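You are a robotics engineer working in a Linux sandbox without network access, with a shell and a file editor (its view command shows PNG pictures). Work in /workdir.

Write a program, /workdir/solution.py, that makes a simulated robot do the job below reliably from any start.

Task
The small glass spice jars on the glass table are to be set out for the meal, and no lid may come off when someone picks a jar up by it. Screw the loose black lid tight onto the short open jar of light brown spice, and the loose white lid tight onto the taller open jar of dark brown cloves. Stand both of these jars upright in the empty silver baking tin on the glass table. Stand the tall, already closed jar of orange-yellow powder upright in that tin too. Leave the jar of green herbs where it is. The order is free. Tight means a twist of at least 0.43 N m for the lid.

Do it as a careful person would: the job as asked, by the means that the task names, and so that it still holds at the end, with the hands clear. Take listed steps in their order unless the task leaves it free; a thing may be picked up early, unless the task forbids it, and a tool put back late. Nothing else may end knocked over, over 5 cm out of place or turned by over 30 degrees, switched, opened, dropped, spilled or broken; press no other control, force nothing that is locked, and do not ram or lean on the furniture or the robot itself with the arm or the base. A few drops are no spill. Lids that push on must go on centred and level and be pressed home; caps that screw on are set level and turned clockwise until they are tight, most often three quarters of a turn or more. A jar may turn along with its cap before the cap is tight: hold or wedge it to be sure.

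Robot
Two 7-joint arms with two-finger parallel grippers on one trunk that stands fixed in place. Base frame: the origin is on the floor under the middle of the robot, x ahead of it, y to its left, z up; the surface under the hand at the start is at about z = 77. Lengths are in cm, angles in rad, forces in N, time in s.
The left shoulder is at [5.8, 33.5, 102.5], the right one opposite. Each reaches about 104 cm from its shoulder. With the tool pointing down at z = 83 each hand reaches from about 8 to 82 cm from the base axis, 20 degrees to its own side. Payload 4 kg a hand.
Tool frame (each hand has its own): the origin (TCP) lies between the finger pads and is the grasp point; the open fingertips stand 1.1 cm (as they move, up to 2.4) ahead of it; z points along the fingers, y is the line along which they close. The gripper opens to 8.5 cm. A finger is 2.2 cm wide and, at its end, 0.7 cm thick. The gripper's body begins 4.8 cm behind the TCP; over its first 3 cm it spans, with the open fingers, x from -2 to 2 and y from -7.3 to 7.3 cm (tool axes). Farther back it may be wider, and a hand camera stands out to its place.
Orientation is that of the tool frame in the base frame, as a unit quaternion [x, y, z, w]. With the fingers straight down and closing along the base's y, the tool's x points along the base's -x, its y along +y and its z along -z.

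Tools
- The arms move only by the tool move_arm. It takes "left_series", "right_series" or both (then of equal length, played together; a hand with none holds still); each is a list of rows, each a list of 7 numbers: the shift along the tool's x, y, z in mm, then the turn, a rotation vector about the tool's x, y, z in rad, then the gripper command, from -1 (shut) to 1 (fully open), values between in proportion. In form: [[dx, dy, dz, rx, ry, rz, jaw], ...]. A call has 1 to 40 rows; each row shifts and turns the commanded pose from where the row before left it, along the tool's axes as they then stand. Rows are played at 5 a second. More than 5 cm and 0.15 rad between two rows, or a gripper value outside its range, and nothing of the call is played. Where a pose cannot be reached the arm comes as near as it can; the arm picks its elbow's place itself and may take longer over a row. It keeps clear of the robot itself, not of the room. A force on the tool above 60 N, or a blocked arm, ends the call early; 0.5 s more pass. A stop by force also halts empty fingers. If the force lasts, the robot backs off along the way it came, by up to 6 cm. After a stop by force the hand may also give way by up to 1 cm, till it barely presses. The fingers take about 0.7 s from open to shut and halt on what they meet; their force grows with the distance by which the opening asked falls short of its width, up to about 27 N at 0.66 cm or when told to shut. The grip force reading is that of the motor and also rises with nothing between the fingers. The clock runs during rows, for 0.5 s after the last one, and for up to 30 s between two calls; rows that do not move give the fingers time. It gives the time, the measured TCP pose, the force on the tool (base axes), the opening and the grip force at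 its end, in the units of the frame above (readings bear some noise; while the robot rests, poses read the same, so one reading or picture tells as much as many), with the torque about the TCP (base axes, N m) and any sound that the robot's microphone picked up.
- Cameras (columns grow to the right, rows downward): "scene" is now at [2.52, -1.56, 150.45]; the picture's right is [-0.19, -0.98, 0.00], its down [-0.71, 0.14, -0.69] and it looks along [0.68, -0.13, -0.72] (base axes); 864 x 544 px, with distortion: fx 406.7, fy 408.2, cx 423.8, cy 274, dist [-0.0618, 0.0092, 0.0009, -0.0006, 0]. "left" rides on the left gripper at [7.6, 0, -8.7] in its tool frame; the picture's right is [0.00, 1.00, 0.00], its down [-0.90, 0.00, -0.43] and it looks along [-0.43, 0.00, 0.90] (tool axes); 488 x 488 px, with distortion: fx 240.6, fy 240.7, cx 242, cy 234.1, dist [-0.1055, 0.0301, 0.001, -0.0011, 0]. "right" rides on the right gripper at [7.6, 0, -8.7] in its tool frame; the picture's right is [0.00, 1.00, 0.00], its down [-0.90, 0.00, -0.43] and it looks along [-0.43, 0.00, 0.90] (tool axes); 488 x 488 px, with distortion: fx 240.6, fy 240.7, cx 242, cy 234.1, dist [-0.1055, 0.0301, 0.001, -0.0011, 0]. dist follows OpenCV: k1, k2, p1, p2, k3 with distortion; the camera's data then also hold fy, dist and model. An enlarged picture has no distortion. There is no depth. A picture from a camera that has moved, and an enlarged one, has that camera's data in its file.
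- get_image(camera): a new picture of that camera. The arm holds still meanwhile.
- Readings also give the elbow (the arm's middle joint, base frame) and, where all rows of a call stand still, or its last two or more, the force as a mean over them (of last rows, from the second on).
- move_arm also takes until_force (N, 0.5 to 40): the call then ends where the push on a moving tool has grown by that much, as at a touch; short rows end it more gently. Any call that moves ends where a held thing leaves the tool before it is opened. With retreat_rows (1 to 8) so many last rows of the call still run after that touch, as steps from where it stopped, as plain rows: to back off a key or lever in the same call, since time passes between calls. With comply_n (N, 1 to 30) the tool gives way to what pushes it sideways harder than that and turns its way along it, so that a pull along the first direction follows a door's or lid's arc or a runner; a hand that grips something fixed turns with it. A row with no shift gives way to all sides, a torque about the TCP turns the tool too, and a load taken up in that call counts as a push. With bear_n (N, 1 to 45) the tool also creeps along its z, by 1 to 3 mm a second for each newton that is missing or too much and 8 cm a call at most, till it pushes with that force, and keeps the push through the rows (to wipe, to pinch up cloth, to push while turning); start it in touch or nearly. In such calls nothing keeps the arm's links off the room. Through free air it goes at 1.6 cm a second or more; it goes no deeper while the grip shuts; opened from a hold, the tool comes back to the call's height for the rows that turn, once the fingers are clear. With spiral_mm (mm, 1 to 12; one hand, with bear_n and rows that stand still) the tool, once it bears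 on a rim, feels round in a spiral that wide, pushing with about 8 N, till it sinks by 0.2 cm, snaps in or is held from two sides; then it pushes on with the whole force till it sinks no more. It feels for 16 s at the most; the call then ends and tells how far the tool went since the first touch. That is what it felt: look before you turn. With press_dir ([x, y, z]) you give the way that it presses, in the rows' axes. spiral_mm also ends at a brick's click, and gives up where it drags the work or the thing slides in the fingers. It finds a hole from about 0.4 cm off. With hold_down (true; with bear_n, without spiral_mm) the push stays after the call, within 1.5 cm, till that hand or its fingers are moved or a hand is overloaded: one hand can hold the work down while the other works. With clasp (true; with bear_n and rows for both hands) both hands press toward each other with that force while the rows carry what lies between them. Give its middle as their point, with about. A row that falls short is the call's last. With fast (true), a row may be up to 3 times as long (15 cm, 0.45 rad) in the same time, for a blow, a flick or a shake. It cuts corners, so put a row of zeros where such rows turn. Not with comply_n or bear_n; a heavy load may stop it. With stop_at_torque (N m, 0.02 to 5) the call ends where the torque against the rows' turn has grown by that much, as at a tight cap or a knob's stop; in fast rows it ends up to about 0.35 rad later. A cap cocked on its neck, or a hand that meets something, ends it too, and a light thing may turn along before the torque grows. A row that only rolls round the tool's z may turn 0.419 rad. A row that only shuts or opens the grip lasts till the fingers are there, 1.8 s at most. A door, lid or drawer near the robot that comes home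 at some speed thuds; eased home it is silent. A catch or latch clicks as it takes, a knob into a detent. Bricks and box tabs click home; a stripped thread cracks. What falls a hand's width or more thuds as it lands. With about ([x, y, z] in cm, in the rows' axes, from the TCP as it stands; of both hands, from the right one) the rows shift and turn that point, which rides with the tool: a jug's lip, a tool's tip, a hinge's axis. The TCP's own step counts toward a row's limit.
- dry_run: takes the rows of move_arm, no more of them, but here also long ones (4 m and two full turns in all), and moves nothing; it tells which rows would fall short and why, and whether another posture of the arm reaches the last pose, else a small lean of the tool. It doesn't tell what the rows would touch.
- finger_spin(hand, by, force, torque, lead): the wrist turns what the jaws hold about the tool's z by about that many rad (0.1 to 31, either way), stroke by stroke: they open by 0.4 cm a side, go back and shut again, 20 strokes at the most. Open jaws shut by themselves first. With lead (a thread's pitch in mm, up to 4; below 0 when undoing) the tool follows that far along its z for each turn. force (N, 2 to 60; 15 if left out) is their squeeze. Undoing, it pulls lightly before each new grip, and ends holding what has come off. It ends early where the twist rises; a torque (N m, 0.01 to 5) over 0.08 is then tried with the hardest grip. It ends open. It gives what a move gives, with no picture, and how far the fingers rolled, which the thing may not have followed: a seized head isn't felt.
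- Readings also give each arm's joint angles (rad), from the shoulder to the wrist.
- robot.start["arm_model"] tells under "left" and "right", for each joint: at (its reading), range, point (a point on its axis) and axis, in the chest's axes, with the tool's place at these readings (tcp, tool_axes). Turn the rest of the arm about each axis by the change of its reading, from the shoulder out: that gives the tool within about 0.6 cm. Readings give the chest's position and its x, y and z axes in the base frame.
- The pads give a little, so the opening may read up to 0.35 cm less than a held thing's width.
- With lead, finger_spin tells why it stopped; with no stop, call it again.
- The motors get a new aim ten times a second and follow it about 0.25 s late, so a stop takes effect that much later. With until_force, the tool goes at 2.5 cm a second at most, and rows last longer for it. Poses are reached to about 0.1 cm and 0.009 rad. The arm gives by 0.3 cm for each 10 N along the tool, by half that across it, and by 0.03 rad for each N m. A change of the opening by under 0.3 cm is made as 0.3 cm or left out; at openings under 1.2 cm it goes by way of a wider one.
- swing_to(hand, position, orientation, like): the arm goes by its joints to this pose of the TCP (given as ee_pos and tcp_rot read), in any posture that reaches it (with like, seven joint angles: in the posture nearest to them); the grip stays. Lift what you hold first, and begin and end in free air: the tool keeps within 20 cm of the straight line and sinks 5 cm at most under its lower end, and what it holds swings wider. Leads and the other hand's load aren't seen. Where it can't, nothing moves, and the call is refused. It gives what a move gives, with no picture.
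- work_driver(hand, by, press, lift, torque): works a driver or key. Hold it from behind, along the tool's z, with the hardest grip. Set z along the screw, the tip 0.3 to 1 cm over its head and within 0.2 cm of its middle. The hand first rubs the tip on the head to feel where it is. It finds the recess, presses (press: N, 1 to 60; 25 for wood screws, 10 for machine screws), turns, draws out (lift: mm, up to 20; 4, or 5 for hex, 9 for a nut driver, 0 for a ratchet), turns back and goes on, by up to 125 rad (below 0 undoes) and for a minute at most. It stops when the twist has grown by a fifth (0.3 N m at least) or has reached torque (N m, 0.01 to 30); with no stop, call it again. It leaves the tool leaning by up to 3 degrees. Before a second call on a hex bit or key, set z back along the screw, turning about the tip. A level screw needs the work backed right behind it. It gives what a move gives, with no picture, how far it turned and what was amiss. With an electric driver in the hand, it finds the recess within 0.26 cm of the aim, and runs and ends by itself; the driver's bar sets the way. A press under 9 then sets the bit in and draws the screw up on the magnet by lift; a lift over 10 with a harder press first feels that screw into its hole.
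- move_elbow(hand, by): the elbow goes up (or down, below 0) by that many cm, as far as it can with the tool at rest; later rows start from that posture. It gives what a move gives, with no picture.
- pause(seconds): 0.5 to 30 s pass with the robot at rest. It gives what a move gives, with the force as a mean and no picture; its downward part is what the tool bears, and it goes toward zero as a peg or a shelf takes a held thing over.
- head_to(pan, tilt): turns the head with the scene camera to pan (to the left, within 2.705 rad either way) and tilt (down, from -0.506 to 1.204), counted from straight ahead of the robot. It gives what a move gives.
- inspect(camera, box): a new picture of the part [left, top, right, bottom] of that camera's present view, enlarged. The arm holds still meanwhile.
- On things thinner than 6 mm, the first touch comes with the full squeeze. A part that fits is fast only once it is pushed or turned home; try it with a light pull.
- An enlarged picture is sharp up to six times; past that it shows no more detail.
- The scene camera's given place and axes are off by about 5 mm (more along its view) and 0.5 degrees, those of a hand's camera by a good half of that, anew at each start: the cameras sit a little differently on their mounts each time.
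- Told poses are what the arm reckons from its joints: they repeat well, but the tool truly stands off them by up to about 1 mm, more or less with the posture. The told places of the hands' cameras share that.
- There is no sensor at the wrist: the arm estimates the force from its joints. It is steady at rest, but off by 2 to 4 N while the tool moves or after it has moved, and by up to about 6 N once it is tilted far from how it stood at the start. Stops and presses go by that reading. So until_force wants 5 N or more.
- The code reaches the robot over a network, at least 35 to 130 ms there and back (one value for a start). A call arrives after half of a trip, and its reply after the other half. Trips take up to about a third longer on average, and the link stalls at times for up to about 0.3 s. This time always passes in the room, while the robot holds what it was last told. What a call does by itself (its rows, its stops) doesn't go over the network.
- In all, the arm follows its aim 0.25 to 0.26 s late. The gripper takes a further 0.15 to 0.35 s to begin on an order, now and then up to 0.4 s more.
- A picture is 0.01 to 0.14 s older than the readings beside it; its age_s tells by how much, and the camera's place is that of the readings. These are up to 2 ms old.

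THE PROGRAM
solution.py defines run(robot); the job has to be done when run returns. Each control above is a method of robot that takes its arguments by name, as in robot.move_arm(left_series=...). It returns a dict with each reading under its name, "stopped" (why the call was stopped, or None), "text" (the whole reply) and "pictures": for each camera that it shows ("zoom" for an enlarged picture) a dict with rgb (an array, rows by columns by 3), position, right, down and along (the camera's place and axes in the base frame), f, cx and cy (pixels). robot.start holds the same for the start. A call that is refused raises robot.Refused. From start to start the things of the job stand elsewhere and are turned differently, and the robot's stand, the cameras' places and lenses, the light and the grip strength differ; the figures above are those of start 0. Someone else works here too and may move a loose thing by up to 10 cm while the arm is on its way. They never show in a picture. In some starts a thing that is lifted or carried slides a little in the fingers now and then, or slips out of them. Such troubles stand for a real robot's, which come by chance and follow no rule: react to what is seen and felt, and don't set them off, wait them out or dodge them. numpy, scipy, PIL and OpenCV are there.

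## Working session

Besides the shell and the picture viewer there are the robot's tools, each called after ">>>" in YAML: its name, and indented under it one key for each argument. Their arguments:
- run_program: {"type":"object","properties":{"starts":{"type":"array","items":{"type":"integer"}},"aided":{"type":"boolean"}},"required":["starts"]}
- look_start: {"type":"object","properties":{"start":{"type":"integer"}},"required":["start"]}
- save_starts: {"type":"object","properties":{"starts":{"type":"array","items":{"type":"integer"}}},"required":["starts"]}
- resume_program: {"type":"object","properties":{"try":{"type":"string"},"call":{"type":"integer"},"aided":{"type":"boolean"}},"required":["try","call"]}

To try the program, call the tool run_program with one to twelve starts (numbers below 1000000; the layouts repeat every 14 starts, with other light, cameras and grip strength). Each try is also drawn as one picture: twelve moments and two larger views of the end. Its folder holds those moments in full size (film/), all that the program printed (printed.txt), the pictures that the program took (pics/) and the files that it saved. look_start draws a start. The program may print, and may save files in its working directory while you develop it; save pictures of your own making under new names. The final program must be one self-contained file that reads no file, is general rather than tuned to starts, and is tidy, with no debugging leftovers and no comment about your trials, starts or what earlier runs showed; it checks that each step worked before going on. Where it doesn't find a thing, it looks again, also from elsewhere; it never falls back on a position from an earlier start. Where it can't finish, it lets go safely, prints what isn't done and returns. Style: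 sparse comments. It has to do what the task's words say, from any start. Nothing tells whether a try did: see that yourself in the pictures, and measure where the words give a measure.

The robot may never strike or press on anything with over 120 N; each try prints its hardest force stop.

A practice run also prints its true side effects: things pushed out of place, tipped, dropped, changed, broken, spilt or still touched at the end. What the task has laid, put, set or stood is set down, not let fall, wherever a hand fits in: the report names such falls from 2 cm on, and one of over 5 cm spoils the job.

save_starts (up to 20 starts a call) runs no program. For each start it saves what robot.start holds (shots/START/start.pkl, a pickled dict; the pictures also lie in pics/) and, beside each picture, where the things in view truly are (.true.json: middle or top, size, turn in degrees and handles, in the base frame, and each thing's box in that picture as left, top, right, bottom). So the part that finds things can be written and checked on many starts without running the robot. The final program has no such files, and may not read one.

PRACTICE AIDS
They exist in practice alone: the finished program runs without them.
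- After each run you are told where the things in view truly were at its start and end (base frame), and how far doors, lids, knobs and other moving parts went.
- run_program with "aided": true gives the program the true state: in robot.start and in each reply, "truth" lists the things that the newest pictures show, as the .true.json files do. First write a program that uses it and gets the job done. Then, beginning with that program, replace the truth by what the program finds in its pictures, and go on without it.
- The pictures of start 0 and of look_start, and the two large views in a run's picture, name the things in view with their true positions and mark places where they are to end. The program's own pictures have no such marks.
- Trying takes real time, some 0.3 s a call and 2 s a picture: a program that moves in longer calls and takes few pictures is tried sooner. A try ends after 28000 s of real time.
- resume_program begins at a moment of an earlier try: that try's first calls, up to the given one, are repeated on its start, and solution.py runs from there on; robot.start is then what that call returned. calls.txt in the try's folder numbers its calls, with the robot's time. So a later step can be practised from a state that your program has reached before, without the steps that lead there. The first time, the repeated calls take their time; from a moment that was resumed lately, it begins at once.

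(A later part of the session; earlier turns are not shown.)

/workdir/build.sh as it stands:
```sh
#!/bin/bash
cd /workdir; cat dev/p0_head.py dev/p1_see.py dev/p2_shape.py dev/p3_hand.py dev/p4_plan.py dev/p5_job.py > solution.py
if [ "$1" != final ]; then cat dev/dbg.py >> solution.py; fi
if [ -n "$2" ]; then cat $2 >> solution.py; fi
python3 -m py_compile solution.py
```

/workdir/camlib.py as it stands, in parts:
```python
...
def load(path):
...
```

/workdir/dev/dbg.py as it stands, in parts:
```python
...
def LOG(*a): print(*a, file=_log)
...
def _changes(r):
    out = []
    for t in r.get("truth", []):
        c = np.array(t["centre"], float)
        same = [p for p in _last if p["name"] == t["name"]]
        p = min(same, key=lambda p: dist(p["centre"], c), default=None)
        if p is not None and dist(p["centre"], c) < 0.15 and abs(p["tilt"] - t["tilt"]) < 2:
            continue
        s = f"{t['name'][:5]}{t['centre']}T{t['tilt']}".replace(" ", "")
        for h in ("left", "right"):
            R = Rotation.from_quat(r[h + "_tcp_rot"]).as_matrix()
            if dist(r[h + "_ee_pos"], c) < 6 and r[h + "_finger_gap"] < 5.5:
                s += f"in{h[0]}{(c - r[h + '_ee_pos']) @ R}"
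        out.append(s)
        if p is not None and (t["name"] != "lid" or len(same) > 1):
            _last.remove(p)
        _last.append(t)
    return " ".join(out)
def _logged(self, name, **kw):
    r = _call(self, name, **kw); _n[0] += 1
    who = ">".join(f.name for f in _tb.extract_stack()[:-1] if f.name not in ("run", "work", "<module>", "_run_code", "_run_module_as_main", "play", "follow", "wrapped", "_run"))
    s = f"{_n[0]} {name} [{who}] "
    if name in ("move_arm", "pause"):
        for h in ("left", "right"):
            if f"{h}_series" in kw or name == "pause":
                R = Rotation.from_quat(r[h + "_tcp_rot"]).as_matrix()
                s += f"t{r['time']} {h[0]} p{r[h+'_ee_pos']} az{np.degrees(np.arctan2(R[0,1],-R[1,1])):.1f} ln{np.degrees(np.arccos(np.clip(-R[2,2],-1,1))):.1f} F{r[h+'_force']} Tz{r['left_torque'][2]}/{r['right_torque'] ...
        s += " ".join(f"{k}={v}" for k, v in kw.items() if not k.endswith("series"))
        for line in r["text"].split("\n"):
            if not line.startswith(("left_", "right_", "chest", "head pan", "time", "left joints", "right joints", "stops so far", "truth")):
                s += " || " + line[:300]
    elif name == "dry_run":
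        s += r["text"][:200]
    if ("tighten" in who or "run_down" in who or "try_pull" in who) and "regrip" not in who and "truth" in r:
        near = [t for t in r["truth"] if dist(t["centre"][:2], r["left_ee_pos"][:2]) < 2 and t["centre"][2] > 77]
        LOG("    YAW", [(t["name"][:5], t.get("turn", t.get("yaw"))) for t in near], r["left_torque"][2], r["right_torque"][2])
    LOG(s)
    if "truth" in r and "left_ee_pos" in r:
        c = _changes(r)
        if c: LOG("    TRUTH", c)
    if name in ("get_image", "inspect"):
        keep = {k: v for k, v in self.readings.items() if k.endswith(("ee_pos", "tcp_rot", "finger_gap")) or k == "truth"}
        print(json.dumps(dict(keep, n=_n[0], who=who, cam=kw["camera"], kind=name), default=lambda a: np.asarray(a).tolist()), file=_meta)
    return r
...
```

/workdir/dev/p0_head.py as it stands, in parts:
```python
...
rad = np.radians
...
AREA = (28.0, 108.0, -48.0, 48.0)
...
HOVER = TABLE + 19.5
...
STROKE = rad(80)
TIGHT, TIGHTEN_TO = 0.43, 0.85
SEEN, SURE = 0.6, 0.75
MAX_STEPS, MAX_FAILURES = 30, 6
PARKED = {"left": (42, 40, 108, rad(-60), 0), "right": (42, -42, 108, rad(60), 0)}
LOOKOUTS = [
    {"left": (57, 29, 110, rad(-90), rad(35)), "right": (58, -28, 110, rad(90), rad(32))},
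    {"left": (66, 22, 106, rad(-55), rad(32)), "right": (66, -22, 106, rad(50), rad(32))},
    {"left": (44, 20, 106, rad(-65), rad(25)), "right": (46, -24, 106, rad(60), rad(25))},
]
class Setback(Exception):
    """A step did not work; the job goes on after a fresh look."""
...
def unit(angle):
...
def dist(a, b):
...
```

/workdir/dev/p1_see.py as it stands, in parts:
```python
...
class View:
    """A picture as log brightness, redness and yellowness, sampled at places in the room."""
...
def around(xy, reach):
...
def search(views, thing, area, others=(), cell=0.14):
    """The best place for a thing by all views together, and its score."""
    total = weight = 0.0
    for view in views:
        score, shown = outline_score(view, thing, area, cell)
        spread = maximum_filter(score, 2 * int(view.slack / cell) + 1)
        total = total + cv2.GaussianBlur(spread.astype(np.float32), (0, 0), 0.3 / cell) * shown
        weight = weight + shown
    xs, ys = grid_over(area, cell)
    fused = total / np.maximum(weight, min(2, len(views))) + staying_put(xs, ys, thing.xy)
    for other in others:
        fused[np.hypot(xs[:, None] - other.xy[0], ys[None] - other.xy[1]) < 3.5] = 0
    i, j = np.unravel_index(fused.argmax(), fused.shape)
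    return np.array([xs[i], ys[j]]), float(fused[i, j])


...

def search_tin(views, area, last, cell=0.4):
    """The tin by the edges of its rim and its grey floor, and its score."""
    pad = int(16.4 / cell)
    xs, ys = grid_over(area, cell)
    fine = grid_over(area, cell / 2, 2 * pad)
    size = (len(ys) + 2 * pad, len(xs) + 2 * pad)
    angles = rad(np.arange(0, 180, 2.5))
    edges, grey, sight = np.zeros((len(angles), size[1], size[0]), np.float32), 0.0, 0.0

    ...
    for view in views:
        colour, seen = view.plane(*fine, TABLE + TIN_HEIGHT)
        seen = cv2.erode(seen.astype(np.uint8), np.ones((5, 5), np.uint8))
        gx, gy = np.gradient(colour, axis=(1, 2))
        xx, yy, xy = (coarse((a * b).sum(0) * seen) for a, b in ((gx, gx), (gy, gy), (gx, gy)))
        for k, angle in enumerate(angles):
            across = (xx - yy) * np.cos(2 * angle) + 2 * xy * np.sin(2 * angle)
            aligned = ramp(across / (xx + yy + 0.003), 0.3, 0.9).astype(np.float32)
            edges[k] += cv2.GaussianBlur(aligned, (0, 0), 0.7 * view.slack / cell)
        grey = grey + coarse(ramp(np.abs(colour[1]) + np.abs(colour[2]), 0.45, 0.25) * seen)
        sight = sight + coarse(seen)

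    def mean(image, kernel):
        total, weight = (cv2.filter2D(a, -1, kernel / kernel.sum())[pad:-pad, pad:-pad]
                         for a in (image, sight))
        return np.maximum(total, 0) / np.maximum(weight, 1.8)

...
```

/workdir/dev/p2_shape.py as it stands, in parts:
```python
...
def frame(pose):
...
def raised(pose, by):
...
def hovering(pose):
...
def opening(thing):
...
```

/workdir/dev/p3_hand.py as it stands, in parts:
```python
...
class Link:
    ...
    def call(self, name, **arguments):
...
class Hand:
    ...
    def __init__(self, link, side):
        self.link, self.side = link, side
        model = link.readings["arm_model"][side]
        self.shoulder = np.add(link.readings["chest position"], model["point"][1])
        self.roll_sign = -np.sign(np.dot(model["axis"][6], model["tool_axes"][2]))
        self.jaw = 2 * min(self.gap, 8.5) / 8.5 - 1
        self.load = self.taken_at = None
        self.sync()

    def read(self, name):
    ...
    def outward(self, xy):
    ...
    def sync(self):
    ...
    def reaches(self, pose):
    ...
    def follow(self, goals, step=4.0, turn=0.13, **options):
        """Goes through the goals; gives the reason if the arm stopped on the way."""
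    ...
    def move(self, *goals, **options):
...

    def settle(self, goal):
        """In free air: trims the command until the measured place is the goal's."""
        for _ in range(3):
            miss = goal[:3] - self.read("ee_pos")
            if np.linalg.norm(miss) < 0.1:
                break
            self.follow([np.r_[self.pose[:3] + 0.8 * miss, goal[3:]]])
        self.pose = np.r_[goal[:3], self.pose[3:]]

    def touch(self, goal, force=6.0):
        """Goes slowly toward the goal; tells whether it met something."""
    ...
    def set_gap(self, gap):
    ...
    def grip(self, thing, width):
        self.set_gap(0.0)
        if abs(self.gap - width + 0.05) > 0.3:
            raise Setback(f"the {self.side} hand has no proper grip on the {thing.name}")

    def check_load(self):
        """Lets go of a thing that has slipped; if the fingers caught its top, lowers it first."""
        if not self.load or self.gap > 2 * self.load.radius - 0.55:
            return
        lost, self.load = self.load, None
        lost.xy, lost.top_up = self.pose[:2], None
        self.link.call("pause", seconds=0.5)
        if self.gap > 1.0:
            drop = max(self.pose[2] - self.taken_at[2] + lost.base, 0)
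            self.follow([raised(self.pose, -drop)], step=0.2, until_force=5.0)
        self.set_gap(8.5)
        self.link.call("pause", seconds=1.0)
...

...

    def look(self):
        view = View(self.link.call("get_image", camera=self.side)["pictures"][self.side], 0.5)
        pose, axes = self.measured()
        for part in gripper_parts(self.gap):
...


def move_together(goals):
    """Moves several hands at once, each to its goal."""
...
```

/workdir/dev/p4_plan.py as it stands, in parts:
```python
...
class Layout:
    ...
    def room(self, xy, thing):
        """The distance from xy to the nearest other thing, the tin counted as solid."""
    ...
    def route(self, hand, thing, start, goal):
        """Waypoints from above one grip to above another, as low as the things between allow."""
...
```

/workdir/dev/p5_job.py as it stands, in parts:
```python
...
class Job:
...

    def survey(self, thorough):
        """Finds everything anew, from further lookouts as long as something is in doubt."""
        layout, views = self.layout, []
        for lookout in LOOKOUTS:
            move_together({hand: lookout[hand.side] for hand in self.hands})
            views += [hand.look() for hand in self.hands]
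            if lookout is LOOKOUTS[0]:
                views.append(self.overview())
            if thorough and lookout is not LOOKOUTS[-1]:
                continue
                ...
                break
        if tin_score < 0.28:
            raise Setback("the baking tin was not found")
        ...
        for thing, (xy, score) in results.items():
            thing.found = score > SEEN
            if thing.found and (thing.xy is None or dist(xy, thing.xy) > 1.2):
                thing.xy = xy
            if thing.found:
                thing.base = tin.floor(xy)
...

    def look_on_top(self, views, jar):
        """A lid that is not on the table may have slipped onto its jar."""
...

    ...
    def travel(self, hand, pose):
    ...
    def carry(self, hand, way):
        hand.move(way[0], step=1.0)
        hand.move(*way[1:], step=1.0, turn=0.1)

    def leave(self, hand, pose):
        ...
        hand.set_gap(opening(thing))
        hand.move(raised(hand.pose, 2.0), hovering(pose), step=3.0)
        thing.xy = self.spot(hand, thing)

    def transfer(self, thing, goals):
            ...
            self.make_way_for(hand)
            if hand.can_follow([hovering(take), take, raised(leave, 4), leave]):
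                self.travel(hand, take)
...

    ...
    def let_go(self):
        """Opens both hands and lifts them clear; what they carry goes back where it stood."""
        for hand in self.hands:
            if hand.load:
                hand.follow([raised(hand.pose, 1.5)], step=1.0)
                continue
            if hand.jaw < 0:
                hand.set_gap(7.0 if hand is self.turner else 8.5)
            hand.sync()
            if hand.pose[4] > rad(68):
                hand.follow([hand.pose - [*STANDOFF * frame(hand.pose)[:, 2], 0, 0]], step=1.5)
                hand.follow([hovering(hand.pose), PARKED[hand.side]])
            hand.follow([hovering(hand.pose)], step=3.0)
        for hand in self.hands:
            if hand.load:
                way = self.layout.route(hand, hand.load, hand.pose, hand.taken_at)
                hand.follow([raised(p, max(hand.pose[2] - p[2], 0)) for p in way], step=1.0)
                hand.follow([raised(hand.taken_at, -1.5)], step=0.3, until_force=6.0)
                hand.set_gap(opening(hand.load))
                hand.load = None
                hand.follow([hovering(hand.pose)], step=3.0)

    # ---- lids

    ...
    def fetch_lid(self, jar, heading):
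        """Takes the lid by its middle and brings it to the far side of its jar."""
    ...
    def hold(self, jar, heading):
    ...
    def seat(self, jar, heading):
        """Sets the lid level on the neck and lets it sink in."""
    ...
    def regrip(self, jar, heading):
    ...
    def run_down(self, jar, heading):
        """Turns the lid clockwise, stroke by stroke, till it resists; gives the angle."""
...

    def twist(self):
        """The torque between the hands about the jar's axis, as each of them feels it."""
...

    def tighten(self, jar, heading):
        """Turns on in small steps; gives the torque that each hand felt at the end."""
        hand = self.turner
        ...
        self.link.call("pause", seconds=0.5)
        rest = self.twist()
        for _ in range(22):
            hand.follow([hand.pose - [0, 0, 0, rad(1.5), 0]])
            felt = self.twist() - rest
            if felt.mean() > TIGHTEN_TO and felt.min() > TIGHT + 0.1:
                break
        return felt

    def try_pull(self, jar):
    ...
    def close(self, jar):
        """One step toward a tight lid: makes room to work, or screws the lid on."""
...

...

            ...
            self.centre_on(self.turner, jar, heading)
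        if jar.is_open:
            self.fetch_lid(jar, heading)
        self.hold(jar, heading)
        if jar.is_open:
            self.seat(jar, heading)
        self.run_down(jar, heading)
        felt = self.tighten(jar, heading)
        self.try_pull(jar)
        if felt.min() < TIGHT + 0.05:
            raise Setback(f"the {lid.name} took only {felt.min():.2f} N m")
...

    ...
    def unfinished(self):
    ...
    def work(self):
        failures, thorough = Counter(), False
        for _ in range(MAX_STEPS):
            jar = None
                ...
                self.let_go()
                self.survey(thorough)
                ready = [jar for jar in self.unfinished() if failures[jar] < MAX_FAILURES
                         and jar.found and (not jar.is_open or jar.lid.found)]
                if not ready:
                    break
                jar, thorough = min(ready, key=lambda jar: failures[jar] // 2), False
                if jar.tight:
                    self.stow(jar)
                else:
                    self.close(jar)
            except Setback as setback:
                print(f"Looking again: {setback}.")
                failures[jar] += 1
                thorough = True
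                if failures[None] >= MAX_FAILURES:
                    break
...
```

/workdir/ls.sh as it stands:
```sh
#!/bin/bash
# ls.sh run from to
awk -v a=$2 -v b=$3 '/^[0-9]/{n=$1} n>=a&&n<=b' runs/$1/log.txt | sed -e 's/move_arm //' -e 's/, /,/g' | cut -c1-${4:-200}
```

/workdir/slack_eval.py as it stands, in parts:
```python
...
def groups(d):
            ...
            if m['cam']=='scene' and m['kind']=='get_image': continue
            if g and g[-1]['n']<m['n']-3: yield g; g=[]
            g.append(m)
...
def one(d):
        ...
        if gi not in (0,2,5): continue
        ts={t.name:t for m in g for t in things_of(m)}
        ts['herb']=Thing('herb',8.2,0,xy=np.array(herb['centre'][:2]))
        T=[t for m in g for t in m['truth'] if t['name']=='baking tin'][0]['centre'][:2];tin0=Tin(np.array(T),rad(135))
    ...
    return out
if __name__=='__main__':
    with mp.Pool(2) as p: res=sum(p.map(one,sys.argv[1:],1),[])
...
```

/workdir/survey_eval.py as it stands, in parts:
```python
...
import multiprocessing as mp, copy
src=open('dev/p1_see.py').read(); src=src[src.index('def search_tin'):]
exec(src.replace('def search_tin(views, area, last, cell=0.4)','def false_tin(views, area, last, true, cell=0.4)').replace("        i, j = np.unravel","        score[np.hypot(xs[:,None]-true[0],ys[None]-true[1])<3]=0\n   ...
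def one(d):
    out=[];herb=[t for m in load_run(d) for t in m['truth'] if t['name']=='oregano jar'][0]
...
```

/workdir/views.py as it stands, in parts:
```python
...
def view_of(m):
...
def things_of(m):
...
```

```bash
cd /workdir && python3 - <<'EOF'
s=open('slack_eval.py').read()
s=s.replace("if g and g[-1]['n']<m['n']-3: yield g; g=[]","if g and (g[-1]['n']<m['n']-3 or len(g)>=7): yield g; g=[]")
s=s.replace("        ts={t.name:t for m in g for t in things_of(m)}\n","        if not [t for m in g for t in m['truth'] if t['name']=='baking tin'] or len(g) not in (3,5,7) or g[2]['kind']!='inspect': continue\n        ts={t.name:t for m in g for t in things_of(m)}\n")
open('slack_eval.py','w').write(s)
EOF
time OMP_NUM_THREADS=1 timeout 575 python3 slack_eval.py runs/015_* runs/013_* runs/012_*
```

```text
black 0.5 78 true [0.   0.69 0.89] err [ 0.23  0.68 50.41] cen [ 0.23  0.69 73.81] false [0.52 0.57 0.59] margin [-0.59  0.14  0.38]
black 0.9 78 true [0.   0.85 0.93] err [ 0.24  0.77 50.41] cen [ 0.23  0.73 73.81] false [0.54 0.6  0.63] margin [-0.63  0.28  0.39]
black 1.2 78 true [0.   0.85 0.94] err [ 0.23  0.78 50.41] cen [ 0.22  0.69 73.81] false [0.55 0.61 0.65] margin [-0.65  0.3   0.39]
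clovC 0.5 38 true [0.03 0.64 0.88] err [0.39 0.64 2.47] cen [0.34 0.63 2.46] false [0.6  0.74 0.84] margin [-0.81  0.07  0.27]
clovC 0.9 38 true [0.05 0.75 0.93] err [0.34 0.67 2.49] cen [0.34 0.63 2.42] false [0.67 0.89 0.94] margin [-0.84  0.05  0.23]
clovC 1.2 38 true [0.05 0.75 0.93] err [0.4  0.67 2.49] cen [0.35 0.63 2.39] false [0.72 0.95 0.96] margin [-0.84  0.02  0.17]
clovO 0.5 40 true [0.6  0.66 0.89] err [0.25 0.63 0.71] cen [0.25 0.61 0.71] false [0.26 0.32 0.33] margin [0.36 0.39 0.63]
clovO 0.9 40 true [0.94 0.96 0.99] err [0.26 0.63 0.71] cen [0.26 0.61 0.72] false [0.29 0.35 0.37] margin [0.6  0.61 0.7 ]
clovO 1.2 40 true [0.98 0.99 1.  ] err [0.27 0.63 0.71] cen [0.26 0.6  0.71] false [0.3  0.38 0.41] margin [0.59 0.62 0.69]
cumO 0.5 78 true [0.07 0.59 0.83] err [0.32 0.9  2.48] cen [0.32 0.85 2.14] false [0.38 0.43 0.44] margin [-0.3   0.16  0.44]
cumO 0.9 78 true [0.08 0.7  0.88] err [0.26 0.63 2.48] cen [0.26 0.55 2.35] false [0.4  0.45 0.46] margin [-0.31  0.32  0.48]
cumO 1.2 78 true [0.09 0.7  0.89] err [0.25 0.57 2.48] cen [0.26 0.56 2.38] false [0.4  0.45 0.5 ] margin [-0.31  0.31  0.48]
herb 0.5 78 true [0.56 0.58 0.86] err [0.39 1.06 1.57] cen [0.41 1.08 1.61] false [0.47 0.56 0.71] margin [-0.    0.09  0.4 ]
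herb 0.9 78 true [0.73 0.84 0.93] err [0.37 0.74 0.82] cen [0.36 0.69 0.74] false [0.49 0.59 0.78] margin [0.19 0.26 0.46]
herb 1.2 78 true [0.81 0.91 0.95] err [0.38 0.77 0.88] cen [0.39 0.73 0.75] false [0.5  0.59 0.79] margin [0.18 0.31 0.45]
turm 0.5 78 true [0.65 0.74 0.94] err [0.32 0.73 1.13] cen [0.34 0.55 0.9 ] false [0.51 0.62 0.67] margin [0.11 0.18 0.41]
turm 0.9 78 true [0.76 0.89 0.98] err [0.33 0.62 0.96] cen [0.31 0.54 0.78] false [0.54 0.67 0.77] margin [0.21 0.27 0.41]
turm 1.2 78 true [0.86 0.89 0.99] err [0.33 0.62 0.96] cen [0.32 0.56 0.81] false [0.55 0.68 0.79] margin [0.2  0.27 0.41]
white 0.5 42 true [0.   0.78 0.97] err [ 0.23  0.58 48.19] cen [ 0.26  0.55 52.16] false [0.48 0.53 0.55] margin [-0.47  0.3   0.47]
white 0.9 42 true [0.   0.95 1.  ] err [ 0.23  0.86 48.19] cen [ 0.26  0.56 52.16] false [0.49 0.54 0.55] margin [-0.48  0.44  0.51]
white 1.2 42 true [0.   0.97 1.  ] err [ 0.23  0.86 48.19] cen [ 0.26  0.56 52.16] false [0.49 0.55 0.55] margin [-0.48  0.45  0.51]
real	1m58.247s
user	3m30.894s
sys	0m18.276s
```

```bash
cd /workdir && python3 - <<'EOF'
import pickle,numpy as np
res=pickle.load(open('/tmp/slack.pkl','rb'))
for r in res:
    if r[4]==0.9 and (r[5]<0.75 or r[7]>0.68): print(r[:4],np.round(r[5:],2))
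EOF
```

```text
('015_start29', 5, 3, 'clovC') [ 1.    0.3   0.78 16.94  0.26]
('015_start30', 5, 3, 'clovC') [ 0.95  0.32  0.72 16.43  0.33]
('015_start31', 5, 3, 'cumO') [ 0.68  0.24  0.38 41.69  0.25]
('015_start32', 0, 3, 'cumO') [ 0.7   0.28  0.36 53.24  0.3 ]
('015_start32', 2, 3, 'turm') [ 1.    0.25  0.69 20.06  0.21]
('015_start32', 2, 3, 'cumO') [ 0.73  0.37  0.42 35.33  0.36]
('015_start32', 2, 7, 'turm') [ 0.99  0.55  0.77 20.06  0.44]
('015_start34', 0, 3, 'herb') [ 0.73  0.76  0.5  47.07  0.73]
('015_start34', 2, 3, 'herb') [ 0.73  0.76  0.51 38.13  0.74]
('015_start35', 2, 3, 'clovC') [ 0.95  0.44  0.77 33.75  0.45]
('015_start35', 5, 3, 'clovC') [ 0.79  0.48  0.74 17.63  0.55]
('015_start36', 0, 5, 'turm') [ 0.92  0.14  0.71 33.35  0.16]
('015_start36', 2, 3, 'clovC') [ 1.    0.23  0.94 46.3   0.23]
('015_start36', 5, 3, 'clovC') [ 1.    0.26  0.87 16.94  0.34]
('015_start36', 5, 5, 'clovC') [ 0.98  0.26  0.89 16.99  0.34]
('015_start39', 5, 3, 'clovC') [ 0.67  0.46  0.64 17.77  0.41]
('015_start40', 5, 3, 'clovC') [ 0.93  0.35  0.81 16.96  0.36]
('015_start41', 2, 3, 'clovC') [ 1.    0.18  0.84 34.19  0.19]
('015_start41', 5, 3, 'clovC') [ 0.94  0.56  0.69 16.63  0.55]
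('013_start22', 2, 3, 'clovC') [ 0.05  2.49  0.89 33.75  2.42]
('013_start22', 2, 3, 'herb') [ 0.97  0.54  0.78 15.57  0.59]
('013_start22', 2, 3, 'cumO') [ 0.08  2.48  0.39 52.95  2.35]
('013_start22', 2, 3, 'white') [ 0.11  2.5   0.5  38.77  2.41]
('013_start22', 2, 3, 'black') [ 0.   50.41  0.63 30.93 73.81]
('013_start22', 5, 3, 'cumO') [ 0.24  1.91  0.38 42.7   1.82]
('013_start22', 5, 3, 'black') [ 0.48  2.45  0.58 34.39  2.36]
('013_start22', 5, 3, 'white') [ 0.   48.19  0.48 63.61 52.16]
('013_start24', 5, 3, 'clovC') [ 0.91  0.33  0.81 15.88  0.33]
('013_start25', 5, 3, 'clovC') [ 0.78  0.39  0.71 16.02  0.32]
('013_start26', 5, 3, 'clovC') [ 0.99  0.25  0.69 16.14  0.32]
('012_start13', 2, 3, 'clovC') [ 0.98  0.15  0.79 33.83  0.06]
('012_start13', 5, 3, 'clovC') [ 0.97  0.24  0.74 15.82  0.16]
('012_start13', 5, 3, 'cumO') [ 0.68  0.16  0.36 46.29  0.13]
```

```bash
cd /workdir && cat > tin_slack.py <<'EOF'
from slack_eval import *
src=open('dev/p1_see.py').read(); src=src[src.index('def search_tin'):]
exec(src.replace('def search_tin(views, area, last, cell=0.4)','def false_tin(views, area, last, true, cell=0.4)').replace("        i, j = np.unravel","        score[np.hypot(xs[:,None]-true[0],ys[None]-true[1])<3]=0\n        i, j = np.unravel"))
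def one(d):
    out=[]
    for gi,g in enumerate(groups(d)):
        if gi not in (0,5) or len(g) not in (3,5,7) or g[2]['kind']!='inspect': continue
        T=[t for m in g for t in m['truth'] if t['name']=='baking tin']
        if not T: continue
        T=T[0]['centre'][:2]
        vs=[view_of(m) for m in g[:3]]
        for sl in (0.5,1.0):
            for v in vs[:2]: v.slack=sl
            tin,s=search_tin(vs,AREA,None);f,fs=false_tin(vs,AREA,None,T)
            out.append((d,gi,sl,s,fs,dist(tin.xy,T),abs(np.degrees(tin.yaw)-135)))
    return out
if __name__=='__main__':
    with mp.Pool(2) as p: res=sum(p.map(one,sys.argv[1:],1),[])
    for sl in (0.5,1.0):
        a=np.array([r[3:] for r in res if r[2]==sl])
        print(sl,len(a),'true',np.percentile(a[:,0],[0,5,50]),'false',np.percentile(a[:,1],[50,95,100]),'ratio',np.percentile(a[:,0]/a[:,1],[0,5,50]),'err',np.percentile(a[:,2],[50,95,100]),'yaw',np.percentile(a[:,3],[50,95,100]))
EOF
time OMP_NUM_THREADS=1 timeout 575 python3 tin_slack.py runs/015_* runs/013_start2[013456] runs/012_*
```

```text
0.5 39 true [0.26 0.34 0.48] false [0.26 0.32 0.36] ratio [1.48 1.55 1.79] err [0.28 0.85 1.22] yaw [0. 0. 0.]
1.0 39 true [0.23 0.29 0.41] false [0.24 0.3  0.32] ratio [1.41 1.5  1.73] err [0.36 0.85 1.22] yaw [0. 0. 0.]
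real	3m15.813s
user	6m17.134s
sys	0m1.890s
```

```bash
cd /workdir && ./ls.sh 015_start30 290 304 330; grep -n "tighten" runs/015_start32/log.txt | grep -v regrip | sed -e 's/.*az\([-0-9.]*\).*Tz\([-0-9./]*\).*/\1:\2/' | tr '\n' ' '
```

```text
290 [stow>transfer>take>set_gap] t529.2 r p[55.49,-8.17,96.47] az26.4 ln29.8 F[1.3,-2.1,-1.3] Tz0.14/0.12 g8.03/0.0 
291 [stow>transfer>take>move] t533.8 r p[55.7,-8.04,87.25] az26.4 ln29.8 F[2.2,-1.2,0.2] Tz0.12/0.23 g8.03/0.1 until_force=9.0
292 get_image [stow>transfer>take>spot>look] 
    search jar of orange-yellow powder (array([69.65,11.53]),0.2)
    search jar of cloves (array([81.39,-0.12]),0.2)
    search jar of herbs (array([ 88.96,-15.88]),0.2)
    search jar of light brown spice (array([55.82,-8.14]),1.1505208134651184)
    pinpoint jar of light brown spice [55.92 -8.1 ]
293 [stow>transfer>take>move] t537.3 r p[55.66,-8.14,80.94] az26.4 ln29.8 F[0.7,0.0,0.2] Tz0.13/0.01 g8.03/0.1 until_force=9.0
294 [stow>transfer>take>grip>set_gap] t539.3 r p[55.66,-8.14,80.95] az26.4 ln29.8 F[0.7,0.3,0.2] Tz0.12/-0.03 g4.99/42.6 
295 [stow>transfer>carry>move] t540.9 r p[55.65,-8.14,83.14] az26.4 ln29.8 F[0.7,0.5,-4.0] Tz0.11/-0.18 g4.99/42.7 
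    TRUTH cumin[55.7,-8.1,82.6]T0inr[-0.21 -0.01  0.5 ] lid[55.7,-8.1,85.7]T0inr[ 1.33 -0.02 -2.19]
296 [stow>transfer>carry>move] t547.0 r p[73.85,0.34,85.04] az25.9 ln30.0 F[1.6,-1.1,-2.9] Tz0.13/0.08 g4.99/42.6 
    TRUTH cumin[73.9,0.4,84.5]T0inr[-0.21 -0.03  0.5 ] lid[73.9,0.4,87.6]T0inr[ 1.34 -0.04 -2.18] lid[83.0,0.2,86.3]T0
297 [stow>transfer>leave>touch] t550.7 r p[73.78,0.34,81.36] az26.0 ln30.0 F[0.9,-1.0,0.5] Tz0.11/0.07 g4.99/42.4 until_force=6.0 || stopped in row 15 (right hand): the force on the tool changed by as much as was asked; the commanded pose now lies on the row's line,as far along as the tool got
    TRUTH cumin[73.8,0.4,80.8]T0inr[-0.24 -0.04  0.51] lid[73.8,0.4,83.9]T0inr[ 1.31 -0.05 -2.18] lid[83.0,0.2,86.3]T0
298 [stow>transfer>leave>set_gap] t552.0 r p[73.78,0.35,81.36] az26.0 ln30.0 F[1.2,-0.8,-0.1] Tz0.12/0.07 g8.03/0.0 
    TRUTH lid[73.8,0.4,83.9]T0 lid[83.0,0.2,86.3]T0
299 [stow>transfer>leave>move] t553.4 r p[73.91,0.26,85.41] az26.0 ln29.9 F[0.3,-1.0,-0.7] Tz0.1/0.12 g8.03/0.0  || right hand out of reach,approached as far as the arm can: row 4 (row 4: joint 1 at its end (1 is at the shoulder); short by 1.8 cm and 0.0 rad)
    TRUTH lid[73.8,0.4,83.9]T0 lid[83.0,0.2,86.3]T0
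!!! the right hand did not get there (fell short)
300 [let_go] t554.3 r p[74.02,0.03,86.56] az25.5 ln30.0 F[-0.4,-0.3,-1.5] Tz0.12/-0.03 g8.03/0.1  || right hand out of reach,approached as far as the arm can: row 2 (row 2: joint 1 at its end (1 is at the shoulder); short by 2.9 cm and 0.0 rad)
    TRUTH lid[73.8,0.4,83.9]T0 lid[83.0,0.2,86.3]T0
301 [survey>move_together] t556.9 l p[56.98,28.96,109.97] az-89.8 ln35.1 F[-1.0,0.3,0.9] Tz0.11/-0.01 g6.98/0.1 t556.9 r p[57.83,-28.16,100.08] az89.4 ln32.2 F[2.1,-0.2,0.1] Tz0.11/-0.01 g8.03/0.1 
    TRUTH lid[73.8,0.4,83.9]T0 lid[83.0,0.2,86.3]T0
302 get_image [survey>look] 
303 get_image [survey>look] 
304 head_to [survey>overview] 
    TRUTH lid[73.8,0.4,83.9]T0 lid[83.0,0.2,86.3]T0
63.6:0.39/0.4 104.0:0.71/0.02 102.9:0.92/-0.13 101.3:1.0/-0.2 100.1:1.07/-0.23 98.4:1.1/-0.26 97.1:1.11/-0.29 95.7:1.23/-0.33 94.0:1.24/-0.37 92.8:1.19/-0.41 91.2:1.15/-0.38 89.6:1.15/-0.41 88.4:1.11/-0.38 86.7:1.18/-0.48 84.7:0.91/-0.33 83.7:1.04/-0.45 82.0:0.96/-0.42 80.5:0.78/-0.24 78.7:0.6/-0.16 76.9:0.63/-0.06 75.9:0.74/-0.2 73.9:0.36/-0.08 72.6:0.44/-0.07 63.2:0.25/0.26 104.0:0.58/-0.18 103.2:0.82/-0.4 101.4:0.9/-0.43 100.3:1.01/-0.41 98.6:0.88/-0.39 97.0:0.84/-0.34 95.6:0.77/-0.35 94.2:0.76/-0.34 92.6:0.8/-0.41 91.1:0.97/-0.51 89.8:1.03/-0.58 88.5:1.08/-0.64 63.1:0.24/-0.04 103.9:0.62/-0.32 102.8:0.83/-0.47 101.3:0.79/-0.52 99.7:0.8/-0.55 98.4:0.85/-0.6 96.6:0.84/-0.6 95.3:0.84/-0.6 93.9:0.87/-0.61 92.3:0.91/-0.59 90.8:0.96/-0.75 89.7:1.0/-0.74 88.1:0.99/-0.74 86.3:0.92/-0.67 84.9:0.95/-0.68 83.5:0.94/-0.68 82.0:1.0/-0.68 80.7:1.08/-0.76 79.0:0.95/-0.76 77.3:0.92/-0.73 75.9:0.93/-0.65 74.2:0.81/-0.59 72.6:0.78/-0.53 
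```

```bash
cd /workdir && ls runs/015_start30; sed -n 296,304p runs/015_start30/calls.txt | cut -c1-300; python3 - <<'EOF'
import pickle,numpy as np
np.set_printoptions(precision=3,suppress=True)
s=pickle.load(open('shots/0/start.pkl','rb'))
for k,v in s['arm_model']['right'].items(): print(k,np.array(v).tolist())
print(s['right_joint angles'])
EOF
grep -l "joint . at its end" runs/*/log.txt; grep -h "out of reach" runs/01[2-5]*/log.txt | sed -e 's/^[0-9]* move_arm //' | cut -c1-330 | head -30
```

```text
calls.txt
film
film.png
log.txt
meta.jsonl
pics
printed.txt
solution.py
296 547.0 s move_arm
297 550.7 s move_arm
298 552.0 s move_arm
299 553.4 s move_arm
300 554.3 s move_arm
301 556.9 s move_arm
302 557.0 s get_image
303 557.0 s get_image
304 558.1 s head_to
at [0.01257, 0.32707, -0.63984, 1.40569, 0.19391, 1.47288, 2.49495]
range [[-3.05433, 3.05433], [-2.19911, 2.19911], [-3.05433, 3.05433], [0.03491, 2.53073], [-3.05433, 3.05433], [-2.04204, 2.04204], [-3.05433, 3.05433]]
point [[6.0, -33.0, -12.84], [6.01, -33.54, 0.0], [12.77, -34.09, 19.92], [19.16, -33.5, 39.97], [35.36, -20.51, 38.04], [43.77, -14.15, 36.99], [43.75, -14.14, 20.25]]
axis [[0.0, 0.0, 1.0], [-0.0126, 0.9999, 0.0], [-0.3212, -0.004, -0.947], [-0.5755, 0.795, 0.1918], [-0.7946, -0.599, 0.0985], [-0.602, 0.7985, 0.0], [0.0005, 0.0004, 1.0]]
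slides [False, False, False, False, False, False, False]
tcp [43.74, -14.15, 6.04]
tool_axes [[-1.0, 0.0008, 0.0005], [0.0008, 1.0, -0.0004], [-0.0005, -0.0004, -1.0]]
[0.012, 0.326, -0.641, 1.405, 0.194, 1.473, 2.494]
runs/015_start30/log.txt
[stow>transfer>leave>move] t553.4 r p[73.91, 0.26, 85.41] az26.0 ln29.9 F[0.3, -1.0, -0.7] Tz0.1/0.12 g8.03/0.0  || right hand out of reach, approached as far as the arm can: row 4 (row 4: joint 1 at its end (1 is at the shoulder); short by 1.8 cm and 0.0 rad)
[let_go] t554.3 r p[74.02, 0.03, 86.56] az25.5 ln30.0 F[-0.4, -0.3, -1.5] Tz0.12/-0.03 g8.03/0.1  || right hand out of reach, approached as far as the arm can: row 2 (row 2: joint 1 at its end (1 is at the shoulder); short by 2.9 cm and 0.0 rad)
```

View /workdir/start0/pics/000_scene.png

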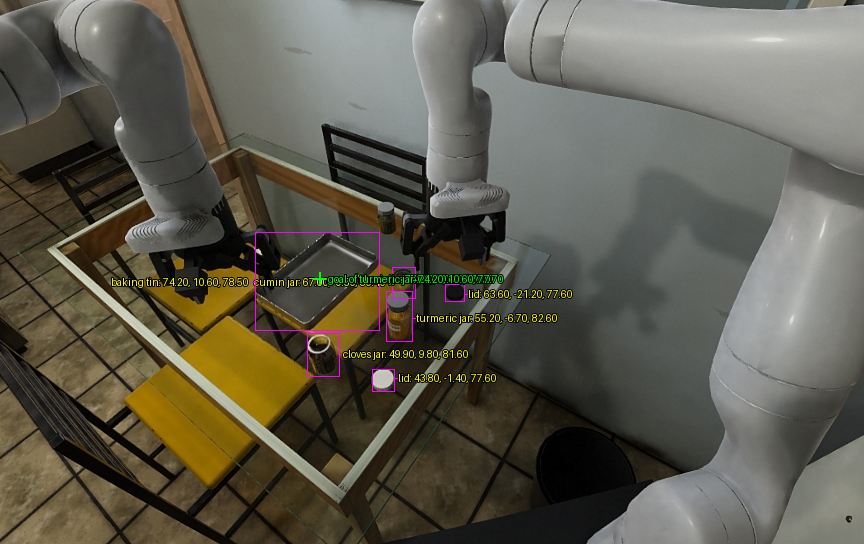

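```bash
cd /workdir && cp -r dev dev_015 && python3 - <<'EOF'
def sub(path, pairs):
    s=open(path).read()
    for a,b in pairs:
        assert s.count(a)==1,(path,a,s.count(a))
        s=s.replace(a,b)
    open(path,'w').write(s)

sub('dev/p0_head.py',[("TIGHT, TIGHTEN_TO = 0.43, 0.85","TIGHT, TIGHTEN_TO = 0.43, 0.8")])
sub('dev/p1_see.py',[("0.7 * view.slack / cell","0.38 * view.slack ** 2 / cell")])
sub('dev/p3_hand.py',[
("        self.load = self.taken_at = None\n",
 "        self.load = self.taken_at = self.held_gap = None\n"
 "        self.home_joints = [*self.read(\"joint angles\")[:6], 0.0]\n"),
("""            raise Setback(f"the {self.side} hand has no proper grip on the {thing.name}")
""","""            raise Setback(f"the {self.side} hand has no proper grip on the {thing.name}")
        self.held_gap = self.gap
"""),
("self.gap > 2 * self.load.radius - 0.55","self.gap > self.held_gap - 0.2"),
("""    def settle(self, goal):""","""    def rise(self):
        \"\"\"Goes straight up to hover; where a joint is at its end, a higher elbow makes room.\"\"\"
        self.follow([hovering(self.pose)], step=3.0)
        if self.read("ee_pos")[2] < HOVER - 1.5:
            self.link.call("move_elbow", hand=self.side, by=15.0)
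            self.sync()
            self.follow([hovering(self.pose)], step=3.0)

    def unwind(self):
        \"\"\"Takes the arm back to its first posture once the shoulder has wound far round.\"\"\"
        if np.abs(self.read("joint angles") - self.home_joints)[[0, 2, 4]].max() > 2.0:
            parked = np.array(PARKED[self.side], float)
            self.move(parked)
            with suppress(Setback):
                self.link.call("swing_to", hand=self.side, position=parked[:3].tolist(),
                               orientation=Rotation.from_matrix(frame(parked)).as_quat().tolist(),
                               like=self.home_joints)
            self.sync()

    def settle(self, goal):"""),
("""    def look(self):
        view = View(self.link.call("get_image", camera=self.side)["pictures"][self.side], 0.5)""",
"""    def look(self, slack=0.5):
        view = View(self.link.call("get_image", camera=self.side)["pictures"][self.side], slack)"""),
])
sub('dev/p5_job.py',[
('''    def survey(self, thorough):
        """Finds everything anew, from further lookouts as long as something is in doubt."""
        layout, views = self.layout, []
        for lookout in LOOKOUTS:
            move_together({hand: lookout[hand.side] for hand in self.hands})
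            views += [hand.look() for hand in self.hands]
''','''    def survey(self, setbacks):
        """Finds everything anew, from further lookouts as long as something is in doubt."""
        layout, views = self.layout, []
        shift = np.r_[3.5 * unit(2.4 * setbacks), 0, 0, 0] * (setbacks > 1)
        for lookout in LOOKOUTS:
            move_together({hand: lookout[hand.side] + shift for hand in self.hands})
            views += [hand.look(slack=1.0) for hand in self.hands]
'''),
("            if thorough and lookout is not","            if setbacks and lookout is not"),
("tin_score < 0.28","tin_score < 0.22"),
('''            thing.found = score > SEEN
            if thing.found and''','''            thing.found = score > SEEN
            if 0.35 < score <= SEEN and thing is not self.herbs:
                xy, thing.found = self.look_closer(thing, xy)
            if thing.found and'''),
('''    def look_on_top(self''','''    def look_closer(self, thing, xy):
        """Checks a faint find from above; gives its place and whether it is the thing."""
        for hand in sorted(self.hands, key=lambda hand: dist(xy, hand.shoulder[:2])):
            pose = np.array([*xy - 4 * unit(hand.outward(xy)), HOVER + 6, hand.outward(xy), rad(20)])
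            if hand.reaches(pose) and dist(xy, self.layout.tin.xy) < 46:
                self.travel(hand, pose)
                xy, score = search([hand.look()], replace(thing, xy=None), around(xy, 2.5))
                return xy, score > SURE
        return xy, False

    def look_on_top(self'''),
('''        hand.move(way[0], step=1.0)
        hand.move(*way[1:], step=1.0, turn=0.1)
''','''        """Goes in short legs, so that a slip is felt before the thing is dragged far."""
        for goal in way:
            legs = int(np.ceil(dist(hand.pose[:3], goal[:3]) / 7))
            for pose in np.linspace(hand.pose, goal, legs + 1)[1:]:
                hand.move(pose, step=1.0, turn=0.1)
'''),
('''        hand.move(raised(hand.pose, 2.0), hovering(pose), step=3.0)
        thing.xy = self.spot''','''        hand.move(raised(hand.pose, 2.0))
        hand.rise()
        thing.xy = self.spot'''),
("[hovering(take), take, raised(leave, 4), leave]","[hovering(take), take, raised(leave, 4), leave, hovering(leave)]"),
('''                hand.follow([hovering(hand.pose), PARKED[hand.side]])
            hand.follow([hovering(hand.pose)], step=3.0)
        for hand in self.hands:
            if hand.load:
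                way = self.layout.route(hand, hand.load, hand.pose, hand.taken_at)
                hand.follow([raised(p, max(hand.pose[2] - p[2], 0)) for p in way], step=1.0)
                hand.follow([raised(hand.taken_at, -1.5)], step=0.3, until_force=6.0)
                hand.set_gap(opening(hand.load))
                hand.load = None
                hand.follow([hovering(hand.pose)], step=3.0)
''','''                hand.rise()
                hand.follow([PARKED[hand.side]])
            hand.rise()
        for hand in self.hands:
            if hand.load:
                way = self.layout.route(hand, hand.load, hand.pose, hand.taken_at)
                with suppress(Setback):
                    self.carry(hand, [raised(p, max(hand.pose[2] - p[2], 0)) for p in way])
                    hand.touch(raised(hand.taken_at, -1.5))
                    hand.set_gap(opening(hand.load))
                    hand.load = None
                hand.rise()
'''),
('''    def twist(self):''','''    def back_off(self, jar, heading):
        """Undoes a lid that binds too early, as one does that sits cocked on the thread."""
        for _ in range(3):
            self.regrip(jar, heading - STROKE / 2)
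            self.turner.follow([self.turner.pose + [0, 0, 0, STROKE, 0]])

    def twist(self):'''),
('''        """Turns on in small steps; gives the torque that each hand felt at the end."""''',
 '''        """Turns on in small steps till the lid is firm or a grip gives; gives the peak twist."""'''),
('''        rest = self.twist()
''','''        rest, peak = self.twist(), np.zeros(2)
'''),
('''            if felt.mean() > TIGHTEN_TO and felt.min() > TIGHT + 0.1:
                break
        return felt
''','''            peak = max(peak, felt, key=np.mean)
            if peak.min() > TIGHT + 0.15 and (peak.mean() > TIGHTEN_TO or (peak - felt).mean() > 0.2):
                break
        return peak
'''),
('''        if jar.is_open:
            self.fetch_lid(jar, heading)
        self.hold(jar, heading)
        if jar.is_open:
            self.seat(jar, heading)
        self.run_down(jar, heading)
''','''        was_open = jar.is_open
        if was_open:
            self.fetch_lid(jar, heading)
        self.hold(jar, heading)
        if was_open:
            self.seat(jar, heading)
        if self.run_down(jar, heading) < rad(120) and was_open:
            self.back_off(jar, heading)
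            self.run_down(jar, heading)
'''),
("felt.min() < TIGHT + 0.05","felt.min() < TIGHT + 0.1"),
('''        failures, thorough = Counter(), False
''','''        failures, setbacks = Counter(), 0
'''),
('''                self.survey(thorough)
                ready = [jar for jar in self.unfinished() if failures[jar] < MAX_FAILURES
                         and jar.found and (not jar.is_open or jar.lid.found)]
                if not ready:
                    break
                jar, thorough = min(ready, key=lambda jar: failures[jar] // 2), False
''','''                for hand in self.hands:
                    hand.unwind()
                self.survey(setbacks)
                todo = [jar for jar in self.unfinished() if failures[jar] < MAX_FAILURES]
                if not todo:
                    break
                ready = [jar for jar in todo if jar.found and (not jar.is_open or jar.lid.found)]
                if not ready:
                    raise Setback(f"the {todo[0].name} or its lid was not found")
                jar = min(ready, key=lambda jar: failures[jar] // 2)
'''),
('''                    self.close(jar)
            except''','''                    self.close(jar)
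                setbacks = 0
            except'''),
("                thorough = True\n","                setbacks += 1\n"),
])
sub('dev/dbg.py',[("""g{r[h+'_finger_gap']}/{r[h+'_grip_force']} \"""","""g{r[h+'_finger_gap']}/{r[h+'_grip_force']} J{np.round(r[h+'_joint angles'],1)} \""""),
('if name in ("move_arm", "pause"):','if name in ("move_arm", "pause", "swing_to", "move_elbow"):'),
('''if f"{h}_series" in kw or name == "pause":''','''if f"{h}_series" in kw or name == "pause" or kw.get("hand") == h:''')])
EOF
./build.sh x && echo ok
```

```text
ok
```

```bash
cd /workdir && python3 - <<'EOF'
s=open('dev/p5_job.py').read()
a=s[s.index("                with suppress(Setback):\n                    self.carry(hand"):s.index("    # ---- lids")]
b='''                with suppress(Setback):
                    self.carry(hand, [raised(p, max(hand.pose[2] - p[2], 0)) for p in way])
                if hand.load:
                    down = raised(hand.pose, hand.taken_at[2] - 1.5 - hand.pose[2])
                    hand.follow([down], step=0.3, until_force=6.0)
                    hand.set_gap(opening(hand.load))
                    hand.load = None
                hand.rise()

'''
open('dev/p5_job.py','w').write(s.replace(a,b))
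EOF
cat > patches/wound.py <<'EOF'

_sa = search_all
_k = [0]
def search_all(views, things):
    r = _sa(views, things); _k[0] += 1
    if _k[0] <= 3:
        for t in r:
            if "light brown" in t.name or "orange" in t.name: r[t] = (r[t][0], 0.5)
    return r
_rd = Job.run_down
_m = [0]
def _rd1(self, jar, heading):
    r = _rd(self, jar, heading); _m[0] += 1
    LOG("RUN_DOWN", np.degrees(r))
    if _m[0] == 1:
        self.back_off(jar, heading)
        return self.run_down(jar, heading)
    return r
Job.run_down = _rd1
def run(robot):
    job = Job(robot)
    LOG("JOINTS", [h.read("joint angles") for h in job.hands])
    job.turner.home_joints = [-0.283, 0.354, -1.005, 1.422, 0.297, 1.525, 0]
    job.holder.home_joints = [0.012, 0.326, -0.641, 1.405, 0.194, 1.473, 0]
    for j in job.jars[1:]: j.capped = True; j.tight = True
    job.jars[2].tight = False
    job.work()
EOF
./build.sh x patches/wound.py
```

```text
(no output)
```

>>> resume_program:
  try: "015_start30"
  call: 298
  aided: true

```text
start 30: the program ran to its end; ended at 719 s after 119 calls; force stops 0; side effects: none; picture: runs/016_start30/film.png
truly, at the start (base frame, cm): cumin jar middle [70.2, -17.7, 80.4], turned 56.0 degrees; baking tin middle [74.2, 3.5, 78.5], turned 135.0 degrees; cloves jar middle [47.5, 4.4, 81.6], turned 76.0 degrees; turmeric jar middle [52.8, -11.3, 82.6], turned -165.0 degrees; lid middle [43.8, -8.5, 77.6], turned 135.0 degrees; lid middle [63.6, -28.3, 77.6], turned 135.0 degrees
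truly, at the end (base frame, cm): cumin jar middle [73.8, 0.4, 80.8], turned 70.0 degrees; baking tin middle [74.2, 3.5, 78.5], turned 135.0 degrees; cloves jar middle [83.0, 0.2, 82.0], turned 82.0 degrees; turmeric jar middle [71.2, 11.9, 83.0], turned -136.0 degrees; lid middle [73.8, 0.4, 83.9], turned 12.0 degrees
Looking again: the right hand did not get there (fell short).
Looking again: the right hand did not get there (fell short).
Looking again: neither hand can move the jar of light brown spice.
Looking again: neither hand can move the jar of light brown spice.
Looking again: neither hand can move the jar of light brown spice.
Looking again: neither hand can move the jar of light brown spice.
Looking again: neither hand can move the jar of light brown spice.
Looking again: neither hand can move the jar of light brown spice.
Not done: the jar of light brown spice is not closed tight.
```

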